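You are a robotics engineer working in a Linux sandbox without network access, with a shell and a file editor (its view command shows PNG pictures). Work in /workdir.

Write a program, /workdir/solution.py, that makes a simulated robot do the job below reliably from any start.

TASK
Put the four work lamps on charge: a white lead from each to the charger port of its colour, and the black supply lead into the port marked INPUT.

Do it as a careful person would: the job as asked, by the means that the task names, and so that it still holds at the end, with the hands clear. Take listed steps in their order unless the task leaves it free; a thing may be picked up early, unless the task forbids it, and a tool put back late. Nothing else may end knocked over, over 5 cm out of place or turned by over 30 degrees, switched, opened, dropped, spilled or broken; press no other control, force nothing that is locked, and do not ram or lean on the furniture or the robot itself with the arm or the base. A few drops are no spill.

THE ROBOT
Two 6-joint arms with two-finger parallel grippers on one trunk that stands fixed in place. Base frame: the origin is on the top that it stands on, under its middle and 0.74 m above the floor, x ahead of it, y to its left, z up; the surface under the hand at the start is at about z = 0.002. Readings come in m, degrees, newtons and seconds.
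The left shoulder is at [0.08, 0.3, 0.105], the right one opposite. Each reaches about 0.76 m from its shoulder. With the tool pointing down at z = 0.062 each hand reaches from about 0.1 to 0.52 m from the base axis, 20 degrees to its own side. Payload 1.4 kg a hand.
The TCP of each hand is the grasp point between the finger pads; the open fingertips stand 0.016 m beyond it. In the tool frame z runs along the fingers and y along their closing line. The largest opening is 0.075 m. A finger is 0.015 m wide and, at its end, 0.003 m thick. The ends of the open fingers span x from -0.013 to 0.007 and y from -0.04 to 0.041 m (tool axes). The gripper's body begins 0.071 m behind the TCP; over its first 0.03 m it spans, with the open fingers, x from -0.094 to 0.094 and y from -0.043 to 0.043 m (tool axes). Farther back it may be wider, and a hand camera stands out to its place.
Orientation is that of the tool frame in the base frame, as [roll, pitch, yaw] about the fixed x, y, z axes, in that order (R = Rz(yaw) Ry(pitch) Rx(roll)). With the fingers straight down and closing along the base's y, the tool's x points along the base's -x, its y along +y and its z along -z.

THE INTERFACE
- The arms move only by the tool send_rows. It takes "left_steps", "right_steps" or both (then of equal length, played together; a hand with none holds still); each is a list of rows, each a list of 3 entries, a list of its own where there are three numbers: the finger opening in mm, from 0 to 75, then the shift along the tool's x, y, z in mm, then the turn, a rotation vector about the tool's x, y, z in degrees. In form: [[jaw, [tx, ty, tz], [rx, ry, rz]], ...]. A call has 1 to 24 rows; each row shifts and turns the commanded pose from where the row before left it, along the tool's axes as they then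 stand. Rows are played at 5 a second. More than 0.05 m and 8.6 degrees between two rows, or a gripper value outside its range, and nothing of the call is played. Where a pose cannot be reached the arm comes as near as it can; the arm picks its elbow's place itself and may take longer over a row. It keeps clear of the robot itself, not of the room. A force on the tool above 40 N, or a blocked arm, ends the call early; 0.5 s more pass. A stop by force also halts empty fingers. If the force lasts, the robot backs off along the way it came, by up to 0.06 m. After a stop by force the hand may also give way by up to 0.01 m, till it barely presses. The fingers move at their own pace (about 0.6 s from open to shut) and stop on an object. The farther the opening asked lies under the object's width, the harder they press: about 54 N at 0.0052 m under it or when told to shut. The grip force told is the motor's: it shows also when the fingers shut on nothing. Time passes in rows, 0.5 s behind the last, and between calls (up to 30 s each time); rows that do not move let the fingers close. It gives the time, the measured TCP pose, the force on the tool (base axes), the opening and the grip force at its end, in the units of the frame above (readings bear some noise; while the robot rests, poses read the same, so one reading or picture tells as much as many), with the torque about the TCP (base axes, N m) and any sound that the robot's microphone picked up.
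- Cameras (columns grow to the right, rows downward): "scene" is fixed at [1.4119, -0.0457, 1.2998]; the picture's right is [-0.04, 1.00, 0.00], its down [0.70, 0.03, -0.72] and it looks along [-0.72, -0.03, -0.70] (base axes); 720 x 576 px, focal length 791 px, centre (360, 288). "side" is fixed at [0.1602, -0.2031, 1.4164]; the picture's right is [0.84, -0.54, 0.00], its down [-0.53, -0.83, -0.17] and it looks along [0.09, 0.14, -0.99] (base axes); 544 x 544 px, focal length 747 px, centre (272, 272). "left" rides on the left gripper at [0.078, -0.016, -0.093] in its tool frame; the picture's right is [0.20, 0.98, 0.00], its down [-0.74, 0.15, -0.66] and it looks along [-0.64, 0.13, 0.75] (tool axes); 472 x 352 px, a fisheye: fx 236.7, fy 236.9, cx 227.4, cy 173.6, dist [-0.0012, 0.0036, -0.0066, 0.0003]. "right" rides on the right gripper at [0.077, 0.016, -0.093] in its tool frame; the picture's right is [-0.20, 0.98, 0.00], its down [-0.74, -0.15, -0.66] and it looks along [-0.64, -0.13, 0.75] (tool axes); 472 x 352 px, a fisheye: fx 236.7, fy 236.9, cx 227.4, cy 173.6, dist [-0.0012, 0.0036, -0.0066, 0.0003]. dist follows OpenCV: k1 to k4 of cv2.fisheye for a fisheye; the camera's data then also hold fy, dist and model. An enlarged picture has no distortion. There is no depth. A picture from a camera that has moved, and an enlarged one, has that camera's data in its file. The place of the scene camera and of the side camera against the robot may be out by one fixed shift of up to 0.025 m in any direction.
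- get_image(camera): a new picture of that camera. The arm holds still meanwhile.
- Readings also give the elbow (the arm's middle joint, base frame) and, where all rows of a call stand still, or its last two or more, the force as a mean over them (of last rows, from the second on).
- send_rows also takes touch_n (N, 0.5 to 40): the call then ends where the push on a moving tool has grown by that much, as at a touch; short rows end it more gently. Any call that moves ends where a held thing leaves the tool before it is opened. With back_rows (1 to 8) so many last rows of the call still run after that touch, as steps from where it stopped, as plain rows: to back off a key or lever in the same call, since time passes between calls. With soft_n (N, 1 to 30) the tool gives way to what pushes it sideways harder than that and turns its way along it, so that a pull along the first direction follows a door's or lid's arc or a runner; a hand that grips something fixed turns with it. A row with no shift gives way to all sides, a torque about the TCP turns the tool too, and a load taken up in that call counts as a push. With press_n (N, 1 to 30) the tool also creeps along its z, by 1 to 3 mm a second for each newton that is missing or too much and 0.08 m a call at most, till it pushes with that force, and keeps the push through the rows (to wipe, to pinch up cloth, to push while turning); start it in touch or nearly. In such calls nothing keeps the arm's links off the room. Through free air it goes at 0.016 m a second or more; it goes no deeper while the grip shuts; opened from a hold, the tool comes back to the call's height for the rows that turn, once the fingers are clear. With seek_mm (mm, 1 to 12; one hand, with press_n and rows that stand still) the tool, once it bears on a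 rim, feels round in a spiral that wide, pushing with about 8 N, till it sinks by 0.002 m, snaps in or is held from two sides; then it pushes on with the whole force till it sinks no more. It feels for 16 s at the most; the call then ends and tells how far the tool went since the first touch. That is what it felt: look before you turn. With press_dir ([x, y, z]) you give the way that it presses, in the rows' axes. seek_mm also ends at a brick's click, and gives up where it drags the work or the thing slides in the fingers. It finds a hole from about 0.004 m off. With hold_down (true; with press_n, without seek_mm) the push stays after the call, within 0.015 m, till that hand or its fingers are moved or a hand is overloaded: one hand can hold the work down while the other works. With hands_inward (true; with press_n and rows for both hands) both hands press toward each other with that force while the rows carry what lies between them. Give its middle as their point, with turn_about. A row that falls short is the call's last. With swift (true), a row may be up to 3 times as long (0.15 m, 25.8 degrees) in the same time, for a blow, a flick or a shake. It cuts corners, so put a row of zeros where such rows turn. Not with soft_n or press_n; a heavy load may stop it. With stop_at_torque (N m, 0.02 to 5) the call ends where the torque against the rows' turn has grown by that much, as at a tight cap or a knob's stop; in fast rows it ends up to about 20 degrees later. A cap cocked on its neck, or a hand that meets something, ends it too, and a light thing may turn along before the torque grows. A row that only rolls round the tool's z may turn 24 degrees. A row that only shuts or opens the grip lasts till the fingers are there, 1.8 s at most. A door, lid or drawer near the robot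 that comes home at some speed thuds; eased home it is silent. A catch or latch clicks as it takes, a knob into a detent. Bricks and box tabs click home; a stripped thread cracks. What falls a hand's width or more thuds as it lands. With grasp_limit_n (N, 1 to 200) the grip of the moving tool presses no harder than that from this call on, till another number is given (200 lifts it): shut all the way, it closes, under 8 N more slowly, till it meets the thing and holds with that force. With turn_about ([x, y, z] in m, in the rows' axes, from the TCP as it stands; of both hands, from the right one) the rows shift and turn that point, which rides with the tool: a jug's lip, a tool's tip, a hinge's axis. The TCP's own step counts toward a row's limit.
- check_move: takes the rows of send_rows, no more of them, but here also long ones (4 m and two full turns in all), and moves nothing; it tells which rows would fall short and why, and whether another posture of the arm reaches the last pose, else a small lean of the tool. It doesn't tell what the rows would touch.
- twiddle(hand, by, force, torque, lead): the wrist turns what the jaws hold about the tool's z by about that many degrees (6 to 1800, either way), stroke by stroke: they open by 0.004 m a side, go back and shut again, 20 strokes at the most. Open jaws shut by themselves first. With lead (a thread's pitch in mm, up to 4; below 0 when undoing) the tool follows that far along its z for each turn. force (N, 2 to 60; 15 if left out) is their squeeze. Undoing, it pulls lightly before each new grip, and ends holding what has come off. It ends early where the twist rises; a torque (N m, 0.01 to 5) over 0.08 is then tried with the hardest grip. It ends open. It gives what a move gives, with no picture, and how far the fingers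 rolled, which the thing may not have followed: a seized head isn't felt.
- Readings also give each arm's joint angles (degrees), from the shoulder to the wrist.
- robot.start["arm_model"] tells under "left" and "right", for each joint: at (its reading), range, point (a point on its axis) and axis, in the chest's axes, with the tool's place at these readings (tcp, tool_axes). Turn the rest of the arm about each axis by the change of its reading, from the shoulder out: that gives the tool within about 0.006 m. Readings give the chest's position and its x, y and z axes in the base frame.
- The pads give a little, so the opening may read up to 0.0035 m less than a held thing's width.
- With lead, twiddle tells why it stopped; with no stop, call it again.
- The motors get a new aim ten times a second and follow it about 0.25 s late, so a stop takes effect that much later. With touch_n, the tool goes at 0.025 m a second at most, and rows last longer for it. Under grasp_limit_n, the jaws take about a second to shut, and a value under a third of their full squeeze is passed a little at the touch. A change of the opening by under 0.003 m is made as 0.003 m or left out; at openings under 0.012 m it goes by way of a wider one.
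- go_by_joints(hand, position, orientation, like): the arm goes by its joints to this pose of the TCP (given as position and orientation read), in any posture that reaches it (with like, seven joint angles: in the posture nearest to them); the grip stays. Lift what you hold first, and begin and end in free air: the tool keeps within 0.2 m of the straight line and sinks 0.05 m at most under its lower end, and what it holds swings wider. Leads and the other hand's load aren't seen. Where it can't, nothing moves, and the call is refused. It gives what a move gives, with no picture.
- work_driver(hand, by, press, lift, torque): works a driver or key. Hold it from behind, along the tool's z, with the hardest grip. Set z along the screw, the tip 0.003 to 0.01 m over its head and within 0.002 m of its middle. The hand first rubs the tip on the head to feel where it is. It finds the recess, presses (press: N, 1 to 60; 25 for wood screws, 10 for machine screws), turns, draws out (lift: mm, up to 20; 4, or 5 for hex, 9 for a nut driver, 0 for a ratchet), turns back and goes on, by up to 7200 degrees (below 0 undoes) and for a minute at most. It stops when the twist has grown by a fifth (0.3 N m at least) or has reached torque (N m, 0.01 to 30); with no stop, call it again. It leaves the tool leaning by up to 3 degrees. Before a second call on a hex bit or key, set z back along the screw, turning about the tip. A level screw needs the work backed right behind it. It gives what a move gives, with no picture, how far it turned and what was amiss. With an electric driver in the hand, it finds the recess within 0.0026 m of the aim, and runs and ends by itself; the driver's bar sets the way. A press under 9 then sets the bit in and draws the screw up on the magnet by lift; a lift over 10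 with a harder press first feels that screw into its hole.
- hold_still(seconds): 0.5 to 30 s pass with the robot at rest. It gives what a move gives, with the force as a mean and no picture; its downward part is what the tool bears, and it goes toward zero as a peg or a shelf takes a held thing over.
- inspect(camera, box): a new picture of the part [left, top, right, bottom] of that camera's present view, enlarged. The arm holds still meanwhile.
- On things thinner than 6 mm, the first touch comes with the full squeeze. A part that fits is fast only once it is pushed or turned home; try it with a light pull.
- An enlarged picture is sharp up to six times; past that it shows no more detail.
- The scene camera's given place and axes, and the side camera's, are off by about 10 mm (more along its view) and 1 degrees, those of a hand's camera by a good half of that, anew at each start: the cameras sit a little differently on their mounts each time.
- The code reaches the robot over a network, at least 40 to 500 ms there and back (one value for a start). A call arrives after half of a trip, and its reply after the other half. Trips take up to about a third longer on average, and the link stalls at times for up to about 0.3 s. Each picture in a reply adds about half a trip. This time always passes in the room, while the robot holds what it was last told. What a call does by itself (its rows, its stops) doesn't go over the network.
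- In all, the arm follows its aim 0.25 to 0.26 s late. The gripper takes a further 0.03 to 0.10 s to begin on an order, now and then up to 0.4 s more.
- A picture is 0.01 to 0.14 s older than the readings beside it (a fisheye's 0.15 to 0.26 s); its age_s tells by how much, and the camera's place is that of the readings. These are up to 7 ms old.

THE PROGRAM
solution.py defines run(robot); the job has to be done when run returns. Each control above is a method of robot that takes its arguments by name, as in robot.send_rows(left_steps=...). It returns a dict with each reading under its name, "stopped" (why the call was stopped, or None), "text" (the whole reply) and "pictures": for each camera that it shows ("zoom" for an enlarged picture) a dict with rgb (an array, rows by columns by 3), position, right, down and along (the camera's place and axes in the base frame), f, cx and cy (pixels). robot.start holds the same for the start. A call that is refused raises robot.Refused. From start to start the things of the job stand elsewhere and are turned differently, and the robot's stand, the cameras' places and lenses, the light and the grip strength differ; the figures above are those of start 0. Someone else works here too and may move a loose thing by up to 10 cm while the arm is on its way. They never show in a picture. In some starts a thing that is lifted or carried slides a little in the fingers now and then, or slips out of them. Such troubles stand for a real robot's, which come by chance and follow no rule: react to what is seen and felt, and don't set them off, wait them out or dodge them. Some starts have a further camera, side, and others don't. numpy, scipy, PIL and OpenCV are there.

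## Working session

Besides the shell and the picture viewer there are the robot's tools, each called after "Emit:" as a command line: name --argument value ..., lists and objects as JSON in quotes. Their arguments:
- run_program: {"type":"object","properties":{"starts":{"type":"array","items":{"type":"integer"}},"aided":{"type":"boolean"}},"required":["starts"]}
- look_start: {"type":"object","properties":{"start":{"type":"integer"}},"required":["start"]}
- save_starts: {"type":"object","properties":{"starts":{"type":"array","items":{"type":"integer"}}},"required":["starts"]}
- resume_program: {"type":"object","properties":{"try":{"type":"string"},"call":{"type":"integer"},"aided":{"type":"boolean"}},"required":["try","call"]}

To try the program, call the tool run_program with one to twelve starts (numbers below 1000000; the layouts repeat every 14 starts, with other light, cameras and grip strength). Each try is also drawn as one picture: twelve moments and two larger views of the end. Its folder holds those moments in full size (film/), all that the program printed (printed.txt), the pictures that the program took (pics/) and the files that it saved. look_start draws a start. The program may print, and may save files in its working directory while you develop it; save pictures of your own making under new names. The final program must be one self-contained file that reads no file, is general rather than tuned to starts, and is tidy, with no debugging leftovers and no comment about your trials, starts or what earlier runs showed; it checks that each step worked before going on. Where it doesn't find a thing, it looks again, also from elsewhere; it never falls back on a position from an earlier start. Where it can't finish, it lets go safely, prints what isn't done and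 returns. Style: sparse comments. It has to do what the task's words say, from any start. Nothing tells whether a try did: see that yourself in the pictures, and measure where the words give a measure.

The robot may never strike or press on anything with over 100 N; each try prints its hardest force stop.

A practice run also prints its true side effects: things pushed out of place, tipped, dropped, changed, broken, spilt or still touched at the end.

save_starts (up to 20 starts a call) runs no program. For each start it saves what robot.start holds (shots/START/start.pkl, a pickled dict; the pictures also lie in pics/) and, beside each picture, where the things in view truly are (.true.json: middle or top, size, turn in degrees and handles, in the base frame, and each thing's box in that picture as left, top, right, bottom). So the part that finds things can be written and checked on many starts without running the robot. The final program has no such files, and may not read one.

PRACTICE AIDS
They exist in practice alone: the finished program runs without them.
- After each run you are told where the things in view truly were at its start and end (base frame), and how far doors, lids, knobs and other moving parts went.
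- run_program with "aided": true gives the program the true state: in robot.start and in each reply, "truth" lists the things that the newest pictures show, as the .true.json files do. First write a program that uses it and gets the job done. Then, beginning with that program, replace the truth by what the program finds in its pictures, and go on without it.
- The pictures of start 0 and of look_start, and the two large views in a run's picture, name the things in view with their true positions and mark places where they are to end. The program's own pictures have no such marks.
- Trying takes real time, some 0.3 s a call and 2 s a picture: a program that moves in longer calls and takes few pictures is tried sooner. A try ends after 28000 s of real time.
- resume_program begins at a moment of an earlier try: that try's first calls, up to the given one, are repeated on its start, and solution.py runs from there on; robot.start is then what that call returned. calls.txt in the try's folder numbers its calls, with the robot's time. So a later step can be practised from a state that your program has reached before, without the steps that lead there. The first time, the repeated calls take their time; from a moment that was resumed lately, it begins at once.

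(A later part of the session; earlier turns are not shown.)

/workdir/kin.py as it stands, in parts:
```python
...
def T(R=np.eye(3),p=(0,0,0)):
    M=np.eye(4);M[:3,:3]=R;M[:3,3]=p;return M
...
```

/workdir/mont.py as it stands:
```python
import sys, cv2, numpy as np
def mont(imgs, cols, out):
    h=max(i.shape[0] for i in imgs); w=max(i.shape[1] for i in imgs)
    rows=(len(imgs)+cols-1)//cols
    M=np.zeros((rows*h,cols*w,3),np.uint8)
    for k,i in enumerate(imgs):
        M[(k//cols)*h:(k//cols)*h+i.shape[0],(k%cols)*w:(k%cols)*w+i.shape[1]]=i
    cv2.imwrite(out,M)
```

View /workdir/v/a.png

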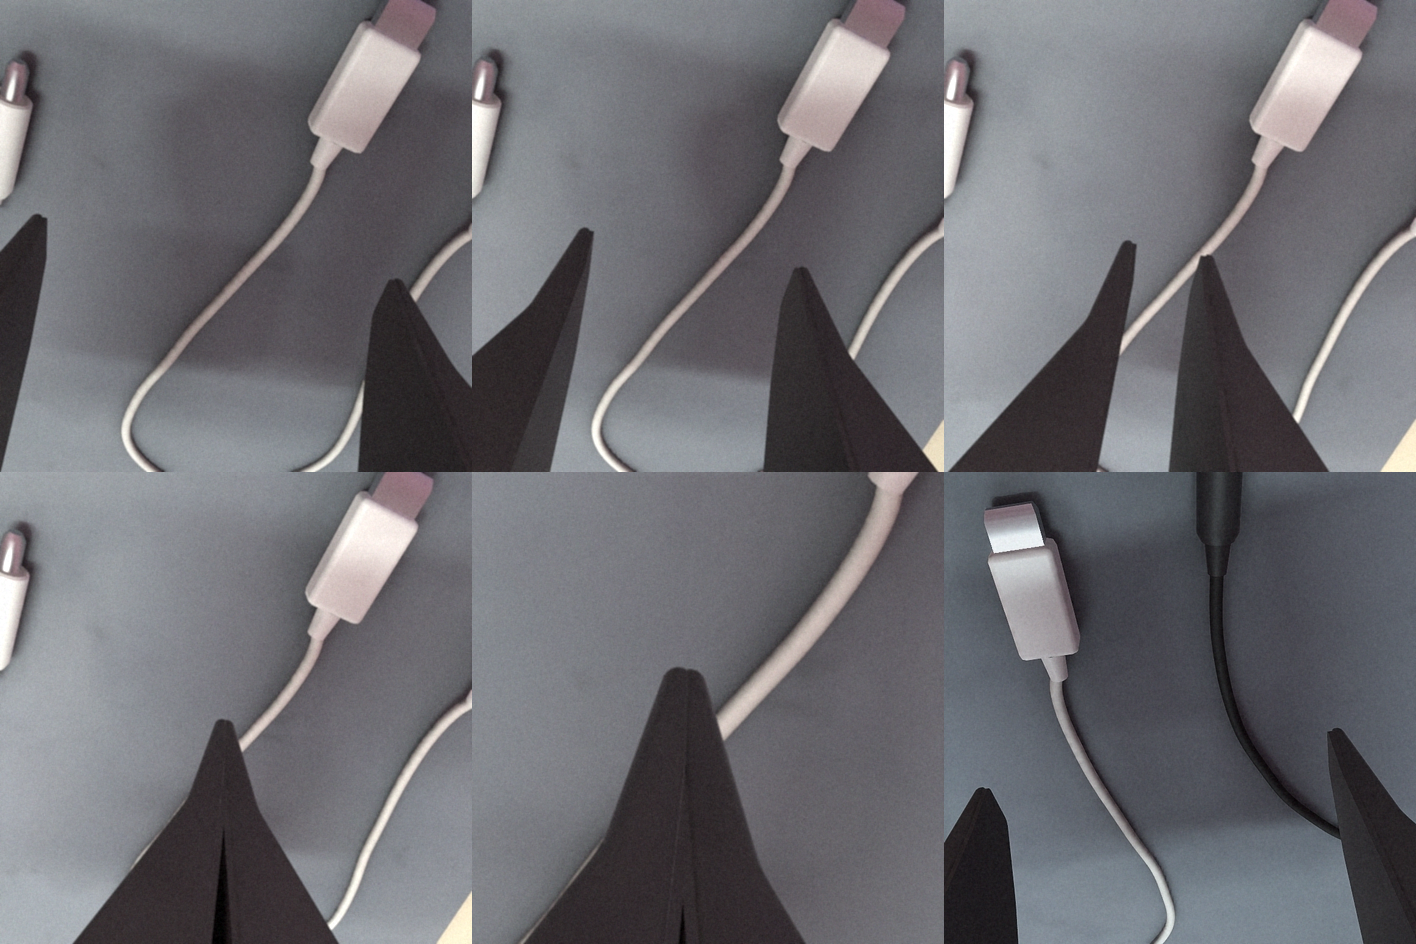

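```bash
cd /workdir; cat > t9.py <<'E'
from cal import *; from mont import mont
from scipy.ndimage import map_coordinates
F=[f for f in pickle.load(open('fing.pkl','rb')) if f['gap']>0.01]
f44,f14=F[2],F[4]
def ray(f,uv):
    d=f['X'][:3,:3]@np.linalg.solve(f['p'].K,[*uv,1]); return f['X'][:3,3],d/np.linalg.norm(d)
def tri(a,b,s):
    A=np.zeros((3,3));B=np.zeros(3)
    for f,uv in((f44,a),(f14,b)):
        o,d=ray(f,uv); o=o-[0,s*f['gap']/2,0]; M=np.eye(3)-np.outer(d,d);A+=M;B+=M@o
    return np.linalg.solve(A,B)*1000
print(tri((112,229),(186,241),-1),tri((58,305),(141,322),-1))
print(tri((328,267),(262,256),1),tri((373,366),(299,352),1))
for k in (0,2,4):
    cv2.imwrite(f'v/f{k}.png',cv2.resize(np.clip(F[k]['p'].rgb[190:,:,::-1].astype(float)*2.2,0,255).astype(np.uint8),None,fx=2.5,fy=2.5,interpolation=cv2.INTER_CUBIC))
mont([cv2.imread(f'v/f{k}.png') for k in (2,4)],1,'v/a.png')
E
python t9.py
```

```text
[ 8.24 -3.33 12.34] [ 3.4  -9.7  -8.49]
[ 4.3  -0.11 17.93] [ 0.94  6.81 -8.26]
```

View /workdir/v/a.png

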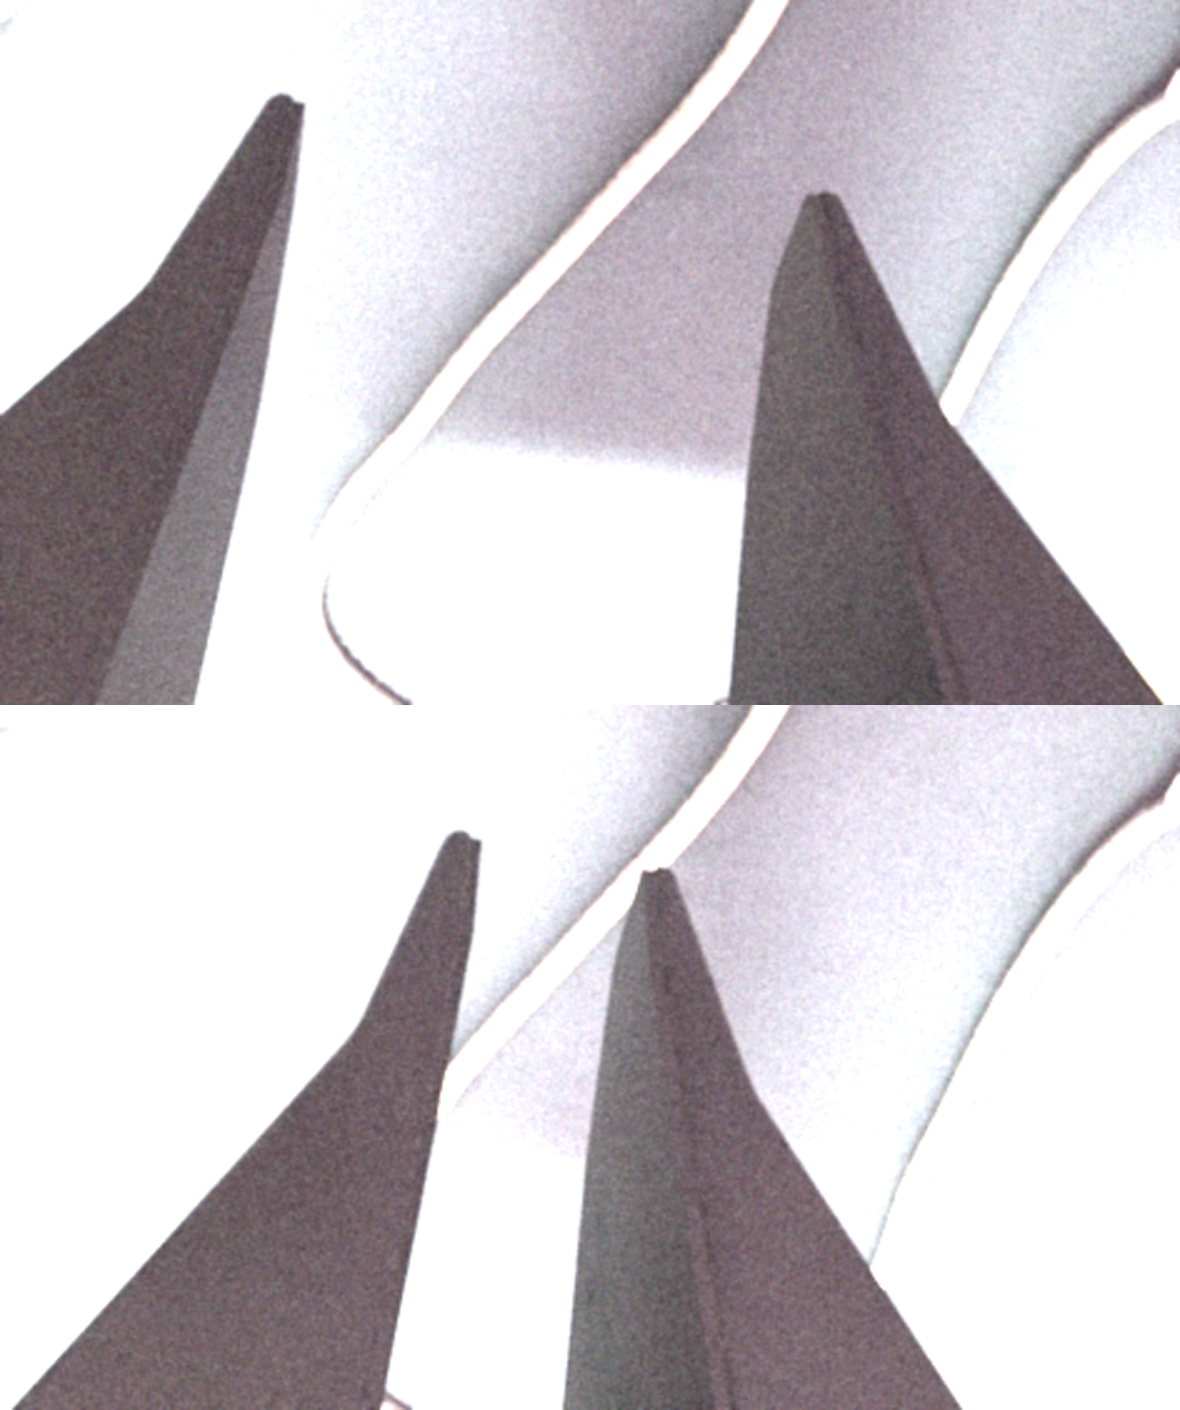

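```bash
mkdir -p /workdir/src; cd /workdir; cat > src/p1.py <<'E'
"""Plugs the four work lamps and the supply lead into the charger."""
import itertools

import cv2
import numpy as np
from scipy import ndimage
from scipy.spatial.transform import Rotation

MM = 1e-3
DOWN = np.diag([-1.0, 1.0, -1.0])
EX, EY, EZ = np.eye(3)


# ---------------------------------------------------------------- geometry

def rotv(v):
    return cv2.Rodrigues(np.asarray(v, float))[0]


def logr(R):
    return Rotation.from_matrix(R).as_rotvec()


def yawed(angle):
    return rotv(EZ * angle)


def frame(R=np.eye(3), p=(0, 0, 0)):
    M = np.eye(4)
    M[:3, :3], M[:3, 3] = R, p
    return M


def shift(x=0.0, y=0.0, z=0.0):
    return frame(p=(x, y, z))


def inv(M):
    return frame(M[:3, :3].T, -M[:3, :3].T @ M[:3, 3])


def apply(M, P):
    return np.asarray(P, float) @ M[:3, :3].T + M[:3, 3]


def nudge(M, x):
    """M turned by x[:3] and shifted by x[3:] in its own axes."""
    return M @ frame(rotv(x[:3]), x[3:])


def offset(A, B):
    D = inv(A) @ B
    return np.r_[logr(D[:3, :3]), D[:3, 3]]


def heading(M):
    return np.arctan2(M[1, 0], M[0, 0])


def level(M, z):
    return frame(yawed(heading(M)), (M[0, 3], M[1, 3], z))


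def unit(v):
    v = np.asarray(v, float)
    return v / (np.linalg.norm(v, axis=-1, keepdims=True) + 1e-12)


def dist(a, b):
    return np.linalg.norm(np.asarray(a) - np.asarray(b), axis=-1)


def wrap(a):
    return (a + np.pi) % (2 * np.pi) - np.pi


def line(a, b, n):
    """n samples of a straight edge given in mm: rows of point and direction."""
    a, b = np.array(a, float) * MM, np.array(b, float) * MM
    s = (np.arange(n)[:, None] + 0.5) / n
    return np.hstack([a + s * (b - a), np.tile(unit(b - a), (n, 1))])


E
cat > src/p2.py <<'E'
# ---------------------------------------------------------------- pictures

class View:
    """A pinhole picture; pose is the camera's place in the base frame."""

    def __init__(self, pic, pose=None):
        self.rgb = np.asarray(pic["rgb"])[..., :3].astype(np.float32)
        self.f = float(pic["f"])
        self.c = np.array([pic["cx"], pic["cy"]], float) - 0.5
        axes = np.array([pic["right"], pic["down"], pic["along"]], float).T
        self.told = frame(Rotation.from_matrix(axes).as_matrix(), pic["position"])
        self.pose = self.told if pose is None else pose
        self.size = np.array(self.rgb.shape[1::-1])
        self.smooth = cv2.GaussianBlur(self.rgb, (0, 0), 0.8)

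    def project(self, P):
        return self.c + self.f * P[..., :2] / np.maximum(P[..., 2:], 1e-3)

    def rays(self, uv):
        d = (np.asarray(uv, float) - self.c) / self.f
        return np.concatenate([d, np.ones_like(d[..., :1])], -1)

    def inside(self, uv, margin=2):
        return ((uv >= margin) & (uv <= self.size - 1 - margin)).all(-1)

    def sample(self, uv, img=None):
        img = self.smooth if img is None else img
        m = uv.reshape(-1, uv.shape[-2], 2).astype(np.float32)
        out = cv2.remap(img, m, None, cv2.INTER_LINEAR, borderMode=cv2.BORDER_REPLICATE)
        return out.reshape(uv.shape[:-1] + img.shape[2:])

    def trace(self, M, edges):
        """Pixels and picture normals of edge samples whose frame lies at M in the camera's."""
        uv = self.project(apply(M, edges[:, :3]))
        t = unit(self.project(apply(M, edges[:, :3] + 1e-4 * edges[:, 3:6])) - uv)
        return uv, t[:, ::-1] * [1, -1]

    def search(self, uv, normal, reach, strength):
        """Finds the best step along each normal; strength scores the colour gradients."""
        s = np.arange(-reach - 1.0, reach + 1.1, 0.5)
        along = normal[:, ::-1] * [-1, 1]
        pts = uv[:, None] + s[:, None] * normal[:, None]
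        prof = sum(self.sample(pts + k * along[:, None]) for k in (-2, -1, 0, 1, 2)) / 5
        score = strength(prof[:, 2:] - prof[:, :-2], prof[:, 1:-1])
        s = s[1:-1]
        peak = (score[:, 1:-1] >= score[:, :-2]) & (score[:, 1:-1] > score[:, 2:])
        merit = np.sqrt(np.clip(score[:, 1:-1], 0, None)) * peak / (1 + (s[1:-1] / reach) ** 2)
        k, i = merit.argmax(1) + 1, np.arange(len(uv))
        a, b, c = score[i, k - 1], score[i, k], score[i, k + 1]
        d = s[k] + 0.25 * (a - c) / np.minimum(a - 2 * b + c, -1e-6)
        found = uv + np.clip(d, -reach, reach)[:, None] * normal
        return found, np.where(self.inside(found, 3) & (merit.max(1) > 0), b, 0.0)


def refine(M, residual, prior=None, scale=1.0, rounds=4):
    """Robust Gauss-Newton on a pose; residual gives errors in pixels and their weights."""
    steps = np.eye(6) * 1e-6
    for _ in range(rounds):
        r, w = residual(M)
        J = np.array([(residual(nudge(M, s))[0] - r) * 1e6 for s in steps]).T
        w = w / (1 + (r / scale) ** 2) / scale ** 2
        H, g = J.T @ (J * w[:, None]), J.T @ (r * w)
        if prior is not None:
            p = prior(M)
            Jp = np.array([(prior(nudge(M, s)) - p) * 1e6 for s in steps]).T
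            H, g = H + Jp.T @ Jp, g + Jp.T @ p
        M = nudge(M, -np.linalg.solve(H + 1e-6 * np.eye(6), g))
    return M


def fit_edges(M, parts, reaches, prior=None):
    """Fits a pose to edges. parts(M) lists (view, edges, strength); gives the pose and each error."""
    for reach in reaches:
        hits = []
        for view, edges, strength in parts(M):
            uv, normal = view.trace(M, edges)
            found, score = view.search(uv, normal, reach, strength)
            hits.append((view, edges[:, :3], normal, found, np.clip(score / 3 - 0.3, 0, 1)))

        def residual(M):
            r = [((v.project(apply(M, P)) - found) * n).sum(1) for v, P, n, found, _ in hits]
            return np.concatenate(r), np.concatenate([h[4] for h in hits])

        M = refine(M, residual, prior, max(0.6, reach / 5))
    r, w = residual(M)
    return M, np.where(w > 0.2, np.abs(r), np.inf)


def brighter(gradient, colour):
    return 100 * gradient.mean(-1) / (colour.mean(-1) + 30)


def darker(gradient, colour):
    return -brighter(gradient, colour)


def differs(gradient, colour):
    grey = gradient.mean(-1)
    tint = gradient - grey[..., None]
    return 100 * np.sqrt(grey ** 2 + 2 * (tint ** 2).sum(-1)) / (colour.mean(-1) + 30)


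E
cat > dv.py <<'E'
import sys, json, pickle, glob, os, importlib, types
import numpy as np, cv2
np.set_printoptions(precision=2,suppress=True,linewidth=200)
exec(compile(''.join(open(f).read() for f in sorted(glob.glob('/workdir/src/p*.py'))),'sol','exec'))
from mont import mont
def loadpic(path):
    path=path.replace('.png','')
    d=json.load(open(path+'.json')); d['rgb']=cv2.imread(path+'.png')[:,:,::-1].copy(); return d
def oldpic(p):
    return dict(rgb=p.rgb,f=p.K[0,0],cx=p.K[0,2],cy=p.K[1,2],right=p.T[:3,0],down=p.T[:3,1],along=p.T[:3,2],position=p.T[:3,3])
def draw(view,sets,scale=1,gain=1):
    im=cv2.resize(np.clip(view.rgb*gain,0,255).astype(np.uint8)[:,:,::-1],None,fx=scale,fy=scale,interpolation=cv2.INTER_CUBIC).copy()
    for uv,col in sets:
        for p in np.asarray(uv).reshape(-1,2):
            if np.abs(p).max()<5000: cv2.circle(im,tuple(np.round(((p+.5)*scale-.5)*16).astype(int)),16,col,-1,cv2.LINE_AA,4)
    return im
def show6(x): return np.r_[np.degrees(x[:3]),x[3:]*1000]
E
cat > t10.py <<'E'
from dv import *
import cal
from scipy.optimize import least_squares
F=[f for f in pickle.load(open('fing.pkl','rb')) if f['gap']>0.01]
for f in F: f['v']=View(oldpic(f['p']))
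def model(m,gap):
    A,K,U,R1,R2,P=m.reshape(6,3); out=[]
    for s in(-1,1):
        g=lambda p:(p[0],s*(gap*500+p[1]),p[2])
        seg=[(A,K,16),(K,U,20),(P+[0,-.4,0],P+[0,.4,0],2)]
        if gap>0.04: seg.append((R2,R1,16))
        for a,b,n in seg:
            a,b=a+(b-a)*.08,b-(b-a)*.08
            e=line(g(a),g(b),n); e[:,3:]*=s; out.append(e)
    return np.vstack(out)
m=np.array([[5,2.6,16],[2,8,-8],[4,20,-30],[-2,0,12],[-10,0,-20],[5,1.3,16.]]).ravel()
if os.path.exists('fm.pkl'): m=pickle.load(open('fm.pkl','rb'))[0]
cams=sorted({(f['st'],f['h']) for f in F}); C={}
def dark(v): return cv2.GaussianBlur(np.log(v.rgb.mean(2)+10),(0,0),3)
for c in cams:
    fs=[f for f in F if (f['st'],f['h'])==c]; M=inv(fs[0]['X'])
    best=None
    g=np.stack(np.meshgrid(np.arange(-80,81,3),np.arange(-80,81,3)),-1).reshape(-1,1,2)
    sc=0
    for f in fs:
        uv,n=f['v'].trace(M,model(m,f['gap'])); D=dark(f['v'])
        sc=sc+(np.clip(f['v'].sample(uv+6*n+g,D)-f['v'].sample(uv-6*n+g,D),-.5,.5)).sum(1)
    d=g[sc.argmax(),0]/fs[0]['v'].f
    M=frame(rotv([-d[1],d[0],0]))@M; M0=M.copy()
    M,e=fit_edges(M,lambda M:[(f['v'],model(m,f['gap']),brighter) for f in fs],[25,20,14,8],lambda M:offset(M0,M)/[.05,.05,.05,.005,.005,.005])
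    C[c]=M; print(c,d,np.median(e),(e<1).mean())
for reach in (14,10,8,6,4,3,3):
    hits=[]
    for f in F:
        uv,n=f['v'].trace(C[f['st'],f['h']],model(m,f['gap'])); fo,s=f['v'].search(uv,n,reach,brighter); hits.append((n,fo,s>3))
    def res(x):
        r=[];mm=m+x[:18];Ms={c:nudge(C[c],x[18+6*i:24+6*i]*[.01,.01,.01,.001,.001,.001]) for i,c in enumerate(cams)}
        for f,(n,fo,w) in zip(F,hits):
            r.append(((f['v'].project(apply(Ms[f['st'],f['h']],model(mm,f['gap'])[:,:3]))-fo)*n).sum(1)*w)
        o=np.mean([ (lambda X,N:np.r_[logr(X[:3,:3]@N[:3,:3].T)*100,(X[:3,3]-N[:3,3])*1000])(inv(Ms[c]),[f for f in F if (f['st'],f['h'])==c][0]['X']) for c in cams],0)
        r+=[o*[.01,1,.01,1,.01,.01],x[:18]*.02,[(mm[17]-16)*10,mm[10]*10,(mm[2]-15.5)*10,(mm[8]+30)*3,(mm[11]-9)*3,(mm[14]+20)*3,(mm[16]-1.4)*10]]
        return np.concatenate(r)
    R=least_squares(res,np.zeros(18+6*len(cams)),loss='cauchy',f_scale=max(.5,reach/5),max_nfev=15); x=R.x
    m=m+x[:18]; C={c:nudge(C[c],x[18+6*i:24+6*i]*[.01,.01,.01,.001,.001,.001]) for i,c in enumerate(cams)}
    print(reach,np.median(np.abs(R.fun[R.fun!=0])))
print(m.reshape(6,3))
for c in cams:
    X=inv(C[c]);N=[f for f in F if (f['st'],f['h'])==c][0]['X']; print(c,np.degrees(logr(X[:3,:3]@N[:3,:3].T)),(X[:3,3]-N[:3,3])*1000)
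pickle.dump((m,C),open('fm.pkl','wb'))
mont([draw(f['v'],[(f['v'].trace(C[f['st'],f['h']],model(m,f['gap']))[0],(0,255,0))],gain=1.5)[170:] for f in F[:12]],3,'v/a.png')
E
python t10.py
```

```text
(3, 'left') [-0.01  0.  ] 3.2119648915621704 0.2054794520547945
(3, 'right') [-0.03 -0.04] 4.319105692183693 0.18493150684931506
(11, 'left') [-0.    0.04] 3.4990397382158527 0.1541095890410959
(11, 'right') [-0.03  0.07] 2.262590558349685 0.22602739726027396
(12, 'left') [-0.02  0.01] 4.229980123613354 0.2054794520547945
(12, 'right') [-0.01 -0.01] 3.004125883042639 0.1952054794520548
14 0.22191968579506804
10 0.17131366323618158
8 0.12367985396736869
6 0.12119193917709792
4 0.1168898067271551
3 0.1161312277900217
3 0.11422581548722306
[[  5.83   3.35  15.5 ]
 [  5.73   7.67  -8.8 ]
 [  5.53  16.62 -30.  ]
 [-13.04  -0.26   8.99]
 [-40.41   1.64 -20.  ]
 [  7.59   1.4   16.  ]]
(3, 'left') [ 0.27  0.07 -0.21] [0.65 1.57 1.79]
(3, 'right') [ 0.06 -0.3   0.13] [-7.02  3.14 11.12]
(11, 'left') [-0.47  0.42 -0.01] [ 0.23 -0.64 11.87]
(11, 'right') [-0.01 -0.03 -0.15] [6.56 3.64 6.95]
(12, 'left') [ 0.38 -0.11  0.7 ] [-0.06  4.84 11.06]
(12, 'right') [-0.35  0.01  0.19] [-0.36  0.81 -0.05]
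```

View /workdir/v/a.png

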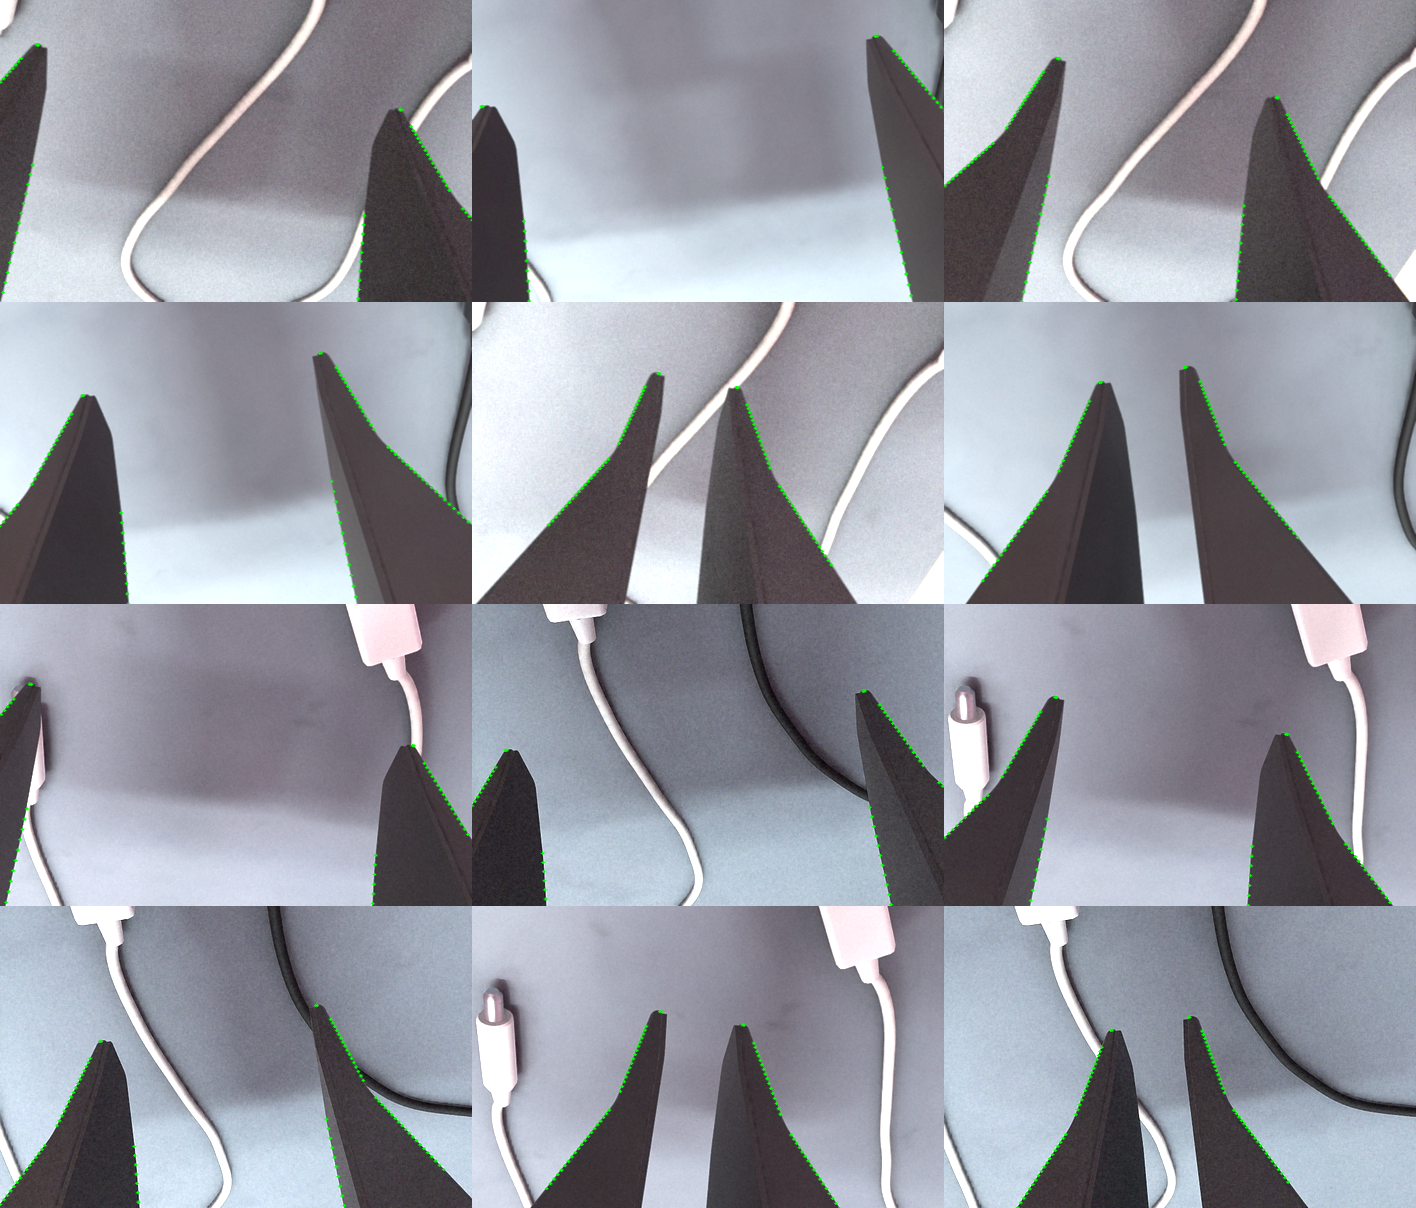

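```bash
cd /workdir; cat > src/p3.py <<'E'
# ---------------------------------------------------------------- fingers

TIP_Z = 16 * MM
FINGER_EDGES = [((5.82, 3.70, 13.56), (5.74, 7.32, -6.86), 16), ((5.71, 8.39, -10.5), (5.55, 15.9, -28.3), 20),
                ((7.59, 1.06, 16.0), (7.59, 1.74, 16.0), 2), ((-38.22, 1.49, -17.68), (-15.23, -0.11, 6.67), 16)]


def finger_edges(gap):
    """Outline of both fingers in the tool frame; the inner edges show only when well open."""
    out = []
    for side in (-1, 1):
        for a, b, n in FINGER_EDGES[:4 if gap > 0.04 else 3]:
            a, b = (np.array([x, side * (gap / MM / 2 + y), z]) for x, y, z in (a, b))
            out.append(line(a, b, n) * [1, 1, 1, side, side, side])
    return np.vstack(out)


def find_mount(shots, nominal):
    """The camera's pose in the tool frame, from pictures of the fingers at known openings."""
    models = [(view, finger_edges(gap), brighter) for view, gap in shots]
    shades = [cv2.GaussianBlur(np.log(view.rgb.mean(2) + 10), (0, 0), 2.5) for view, _ in shots]
    span = np.arange(-120, 121, 3.0)
    grid = np.stack(np.meshgrid(span, span), -1).reshape(-1, 1, 2)
    start, tries = inv(nominal), []
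    for depth in np.arange(-24, 25, 6) * MM:
        M, score = shift(z=depth) @ start, 0
        for (view, edges, _), shade in zip(models, shades):
            uv, n = view.trace(M, edges)
            step = view.sample(uv + 6 * n + grid, shade) - view.sample(uv - 6 * n + grid, shade)
            score = score + np.clip(step, -0.4, 0.4).sum(1)
        move = grid[score.argmax(), 0] / view.f * apply(M, (0, 0, 0.005))[2]
        tries.append((score.max(), shift(*move) @ M))

    def prior(M):
        return offset(nominal, inv(M)) / [0.012, 0.012, 0.012, 0.008, 0.008, 0.012]

    fits = [fit_edges(M, lambda M: models, (16, 12, 8, 5, 3, 3), prior)
            for _, M in sorted(tries, key=lambda t: -t[0])[:3]]
    M, error = max(fits, key=lambda fit: (fit[1] < 0.7).sum())
    return inv(M), (error < 0.7).sum() / max(np.isfinite(error).sum(), 0.5 * len(error))


E
cat > t11.py <<'E'
from dv import *
import cal,time
F=[f for f in pickle.load(open('fing.pkl','rb')) if f['gap']>0.01]
m,C=pickle.load(open('fm.pkl','rb'))
for c in C:
    fs=[f for f in F if (f['st'],f['h'])==c]
    for ks in ((0,2),(1,2),(0,1),(1,)):
        t=time.time()
        X,q=find_mount([(View(oldpic(fs[k]['p'])),fs[k]['gap']) for k in ks],fs[0]['X'])
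        print(c,ks,show6(offset(C[c]@shift(0.02,0,0.011),inv(X)@shift(0.02,0,0.011))),round(q,2),round(time.time()-t,1))
Z=sorted(glob.glob('runs/006_start2/pics/*zoom.png'));print(Z)
mont([cv2.imread(z) for z in Z],4,'v/a.png')
E
python t11.py
```

```text
(3, 'left') (0, 2) [-0.01 -0.01 -0.01  0.09 -0.02 -0.13] 0.99 0.6
(3, 'left') (1, 2) [ 0.01 -0.03 -0.01 -0.2   0.03  0.35] 0.99 0.5
(3, 'left') (0, 1) [ 0.02  0.01  0.12  0.04  0.09 -0.07] 1.0 0.7
(3, 'left') (1,) [ 0.03 -0.08  0.12 -0.18  0.11  0.32] 1.0 0.3
(3, 'right') (0, 2) [ 0.   -0.    0.03  0.06  0.04 -0.09] 0.96 0.5
(3, 'right') (1, 2) [ 0.01  0.03  0.07 -0.09  0.    0.19] 0.97 0.5
(3, 'right') (0, 1) [-0.02 -0.06 -0.14  0.01 -0.1  -0.06] 0.94 0.6
(3, 'right') (1,) [-0.01 -0.02 -0.05 -0.08 -0.07  0.16] 0.96 0.3
(11, 'left') (0, 2) [ 0.    0.01 -0.02  0.1  -0.04 -0.14] 0.97 0.6
(11, 'left') (1, 2) [ 0.01  0.01 -0.02 -0.16  0.02  0.28] 0.99 0.5
(11, 'left') (0, 1) [-0.   -0.01  0.13  0.04  0.1  -0.09] 0.99 0.7
(11, 'left') (1,) [ 0.01 -0.05  0.09 -0.17  0.1   0.29] 1.0 0.3
(11, 'right') (0, 2) [ 0.01 -0.01  0.03  0.07  0.04 -0.09] 0.98 0.5
(11, 'right') (1, 2) [-0.   -0.01  0.05 -0.18 -0.02  0.29] 0.97 0.5
(11, 'right') (0, 1) [ 0.02 -0.02 -0.18  0.04 -0.13 -0.07] 0.97 0.6
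(11, 'right') (1,) [-0.   -0.08 -0.11 -0.18 -0.13  0.31] 0.97 0.4
(12, 'left') (0, 2) [-0.01  0.05 -0.   -0.    0.   -0.  ] 0.99 0.5
(12, 'left') (1, 2) [-0.   -0.02 -0.01  0.04 -0.01 -0.08] 1.0 0.5
(12, 'left') (0, 1) [ 0.01 -0.07  0.06 -0.02  0.04  0.06] 0.99 0.6
(12, 'left') (1,) [ 0.02 -0.1   0.09 -0.01  0.05  0.04] 1.0 0.4
(12, 'right') (0, 2) [-0.02  0.1   0.01 -0.01  0.01  0.02] 0.96 0.6
(12, 'right') (1, 2) [-0.02 -0.03 -0.02  0.08  0.02 -0.18] 0.99 0.5
(12, 'right') (0, 1) [ 0.01 -0.06 -0.03 -0.02 -0.04  0.06] 0.96 0.6
(12, 'right') (1,) [-0.02 -0.11 -0.08  0.05 -0.02 -0.12] 1.0 0.3
['runs/006_start2/pics/073_zoom.png', 'runs/006_start2/pics/076_zoom.png', 'runs/006_start2/pics/079_zoom.png', 'runs/006_start2/pics/081_zoom.png', 'runs/006_start2/pics/091_zoom.png', 'runs/006_start2/pics/095_zoom.png', 'runs/006_start2/pics/097_zoom.png', 'runs/006_start2/pics/099_zoom.png']
```

View /workdir/v/a.png

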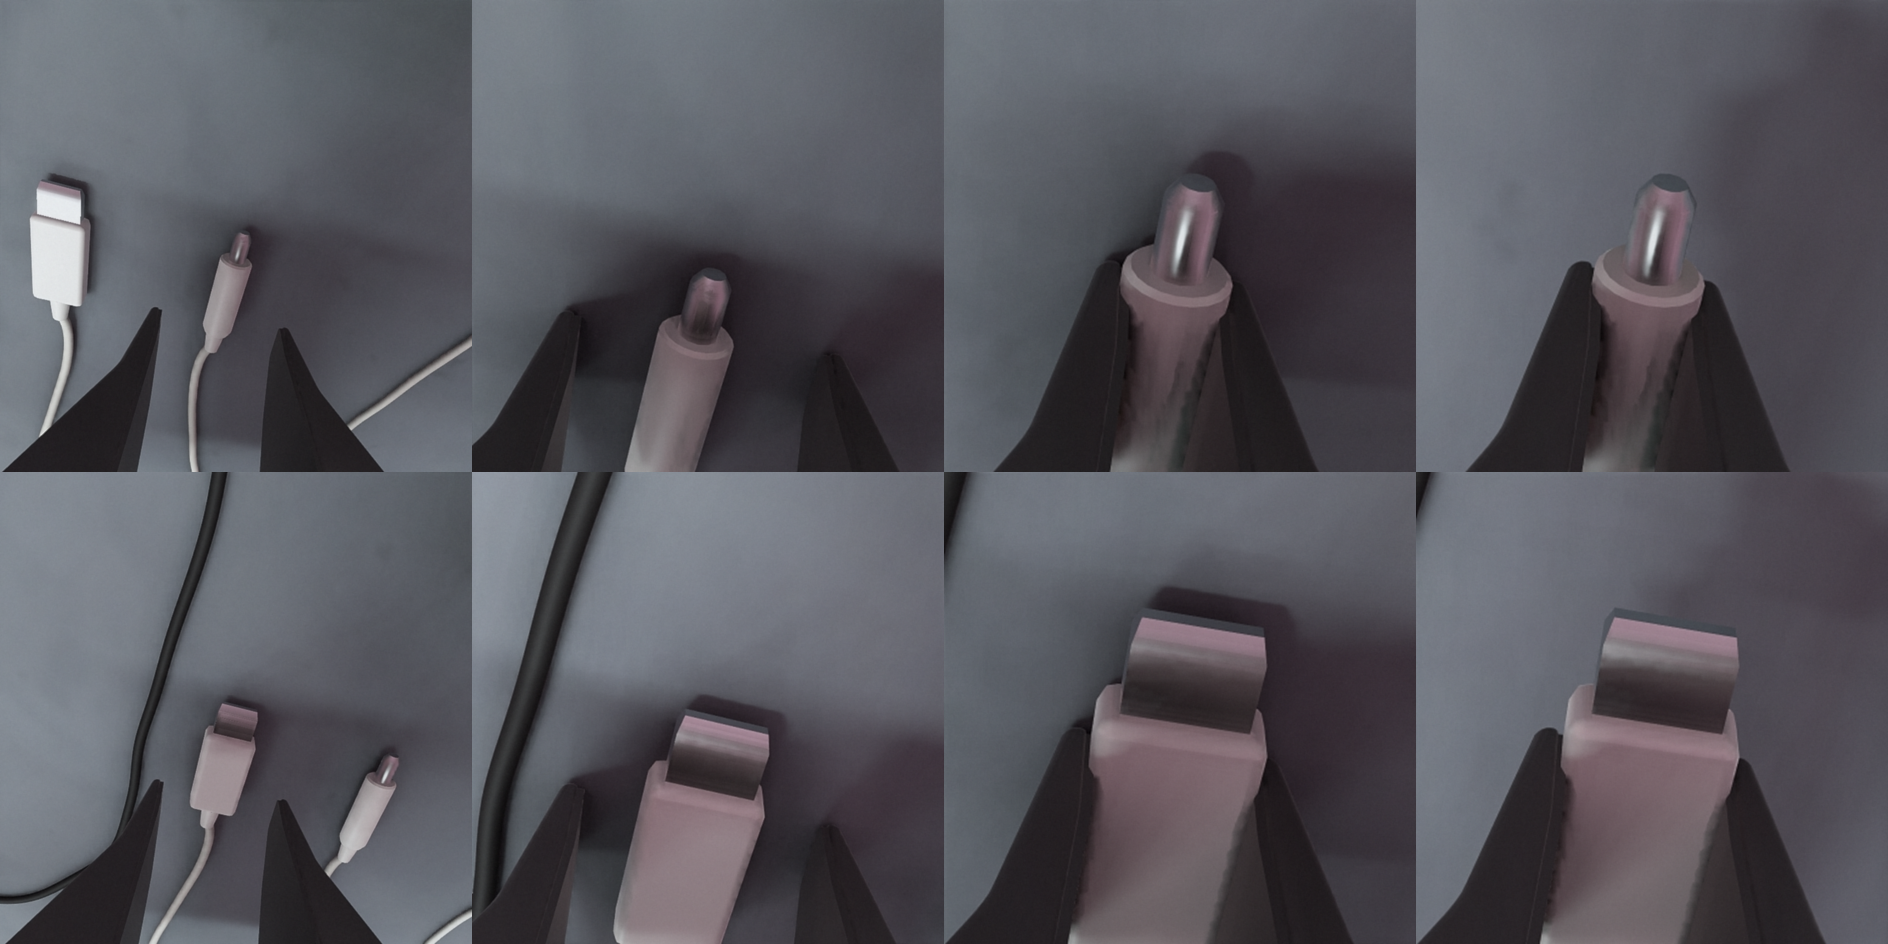

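```bash
cd /workdir; cat > src/p4.py <<'E'
# ---------------------------------------------------------------- plugs
# A plug's frame lies in the middle of its shoulder, x out of the tip, z up.

def ring(x, r, n=24):
    a = np.arange(n) * 2 * np.pi / n
    return np.c_[np.full(n, x), r * np.cos(a), r * np.sin(a)]


def slab(x, w, h):
    return np.array([(x, a * w, b * h) for a in (-1, 1) for b in (-1, 1)], float)


def rounded_box(x0, x1, w, h, r):
    turns = [unit(d) for d in itertools.product((0, 0.5, 1), repeat=3) if max(d) == 1]
    return np.array([(x, a * (w - r), b * (h - r)) + r * d * (s, a, b) for x, s in ((x0 + r, -1), (x1 - r, 1))
                     for a in (-1, 1) for b in (-1, 1) for d in turns])


def arc(x, r, a0, a1, n):
    a = np.radians(np.linspace(a0, a1, n))
    return np.c_[np.full(n, x * MM), r * MM * np.sin(a), r * MM * np.cos(a), np.zeros(n), np.cos(a), -np.sin(a)]


class Shape:
    def __init__(self, width, height, reach, body, tip, creases):
        self.width, self.height, self.reach = width * MM, height * MM, reach * MM
        self.body, self.tip, self.creases = np.vstack(body) * MM, np.vstack(tip) * MM, np.vstack(creases)


FLAT = Shape(16, 9, 9, [rounded_box(-28, 0, 8, 4.5, 1.5)], [slab(0, 6, 2.25), slab(7, 6, 2.25), slab(9, 5.2, 1.2)],
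             [line((0, -5.5, 2.25), (0, 5.5, 2.25), 12), line((9, -4.7, 1.2), (9, 4.7, 1.2), 10)])
ROUND = Shape(10, 10, 9.5, [ring(-28, 4.2), ring(-27.2, 5), ring(-0.8, 5), ring(0, 4.2)],
              [ring(0, 2.75), ring(7.5, 2.75), ring(9.5, 1.5)],
              [arc(0, 2.75, -65, 65, 7), arc(9.5, 1.5, -60, 60, 5), arc(0, 4.2, -70, 70, 9), arc(-0.8, 5, -70, 70, 9)])
SHAPES = {"flat": FLAT, "round": ROUND, "black": ROUND}


def outline(view, M, points, spacing):
    """Edge samples round a convex part's silhouette, normals outward, and the silhouette itself."""
    uv = view.project(apply(M, points)).astype(np.float32)
    hull = cv2.convexHull(uv, returnPoints=False)[:, 0]
    a, b = points[hull], points[np.roll(hull, -1)]
    run = np.r_[0, np.cumsum(dist(uv[hull], uv[np.roll(hull, -1)]))]
    s = np.arange(spacing / 2, run[-1], spacing)
    k = np.searchsorted(run, s) - 1
    t = ((s - run[k]) / (run[k + 1] - run[k]))[:, None]
    return np.hstack([a[k] + t * (b[k] - a[k]), unit(b[k] - a[k])]), uv[hull]


def within(polygon, uv, margin=0.0):
    side = unit(np.roll(polygon, -1, 0) - polygon)
    rel = uv[:, None] - polygon
    return (side[:, 0] * rel[..., 1] - side[:, 1] * rel[..., 0] > -margin).all(1)


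def plug_parts(view, M, kind, back=-1.0, covers=()):
    """The plug's visible edges ahead of x = back and outside the covering polygons."""
    shape = SHAPES[kind]
    px = view.f / M[2, 3] * MM
    body, body_hull = outline(view, M, shape.body, max(2.0, 0.8 * px))
    tip, tip_hull = outline(view, M, shape.tip, max(2.0, 0.8 * px))
    body = body[~within(tip_hull, view.project(apply(M, body[:, :3])), 0.3 * px)]
    body = body[(body[:, 0] > back) & ((body[:, 0] > -26 * MM) | (np.abs(body[:, 1]) > 3.5 * MM))]
    tip = tip[tip[:, 0] > 0.6 * MM]
    parts = [(body, differs), (tip, differs)]
    if inv(M)[0, 3] > 0.02:
        parts.append((shape.creases, differs))
    else:
        parts[1] = (tip[~within(body_hull, view.project(apply(M, tip[:, :3])))], differs)
    out = []
    for edges, strength in parts:
        for cover in covers:
            edges = edges[~within(cover, view.project(apply(M, edges[:, :3])), 2.0)]
        if len(edges):
            out.append((view, edges, strength))
    return out


E
cat > t12.py <<'E'
from dv import *
import cal
Z=sorted(glob.glob('runs/006_start2/pics/*zoom.png'))
V=[View(loadpic(z)) for z in Z]
N=pickle.load(open('fing.pkl','rb'))[0]['X']
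L=pickle.load(open('runs/006_start2/log.pkl','rb'))
g=[];gap=None
for l in L:
    gap=l['r'].get('left_finger_gap',gap)
    if l['call']=='inspect': g.append(gap)
print(g)
X,q=find_mount([(V[0],g[0]),(V[4],g[4])],N); print(show6(offset(N,X)),q)
pickle.dump(X,open('X2.pkl','wb'))
HELD=frame(np.diag([1.,-1,-1]))
ims=[]
for k,kind in((2,'round'),(3,'round'),(6,'flat'),(7,'flat')):
    v=V[k]; best=None
    for x in np.arange(8,24,1.):
      for z in (9,11,13):
        M=inv(X)@shift(x*MM,0,z*MM)@HELD
        M,e=fit_edges(M,lambda M:plug_parts(v,M,kind,-.004),(8,5,3),lambda M:offset(shift(x*MM,0,.011)@HELD,X@M)/[.02,.03,.02,.01,.0005,.004])
        s=(e<1).mean()
        if best is None or s>best[0]: best=(s,M)
    M=best[1]; print(kind,best[0],show6(offset(np.eye(4),X@M@HELD)))
    ims.append(draw(v,[(v.trace(M,e)[0],(0,255,0)) for _,e,_ in plug_parts(v,M,kind,-.004)],3,1.5)[350:1050,350:1050])
mont(ims,2,'v/a.png')
E
python t12.py
```

```text
[0.0344, 0.0344, 0.0084, 0.0084, 0.0336, 0.0336, 0.0151, 0.0151]
[0.16 0.37 1.13 1.56 2.57 4.  ] 0.9078947368421053
round 0.5857142857142857 [-0.25  5.63 -0.82  9.64 -0.17 13.61]
round 0.5352112676056338 [ 0.03  4.75 -1.12  9.15  0.03 14.34]
flat 0.8285714285714286 [ 0.75 -3.49  0.54 11.26  0.16 15.95]
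flat 0.8285714285714286 [ 0.55 -3.73  0.52 11.19  0.19 16.07]
```

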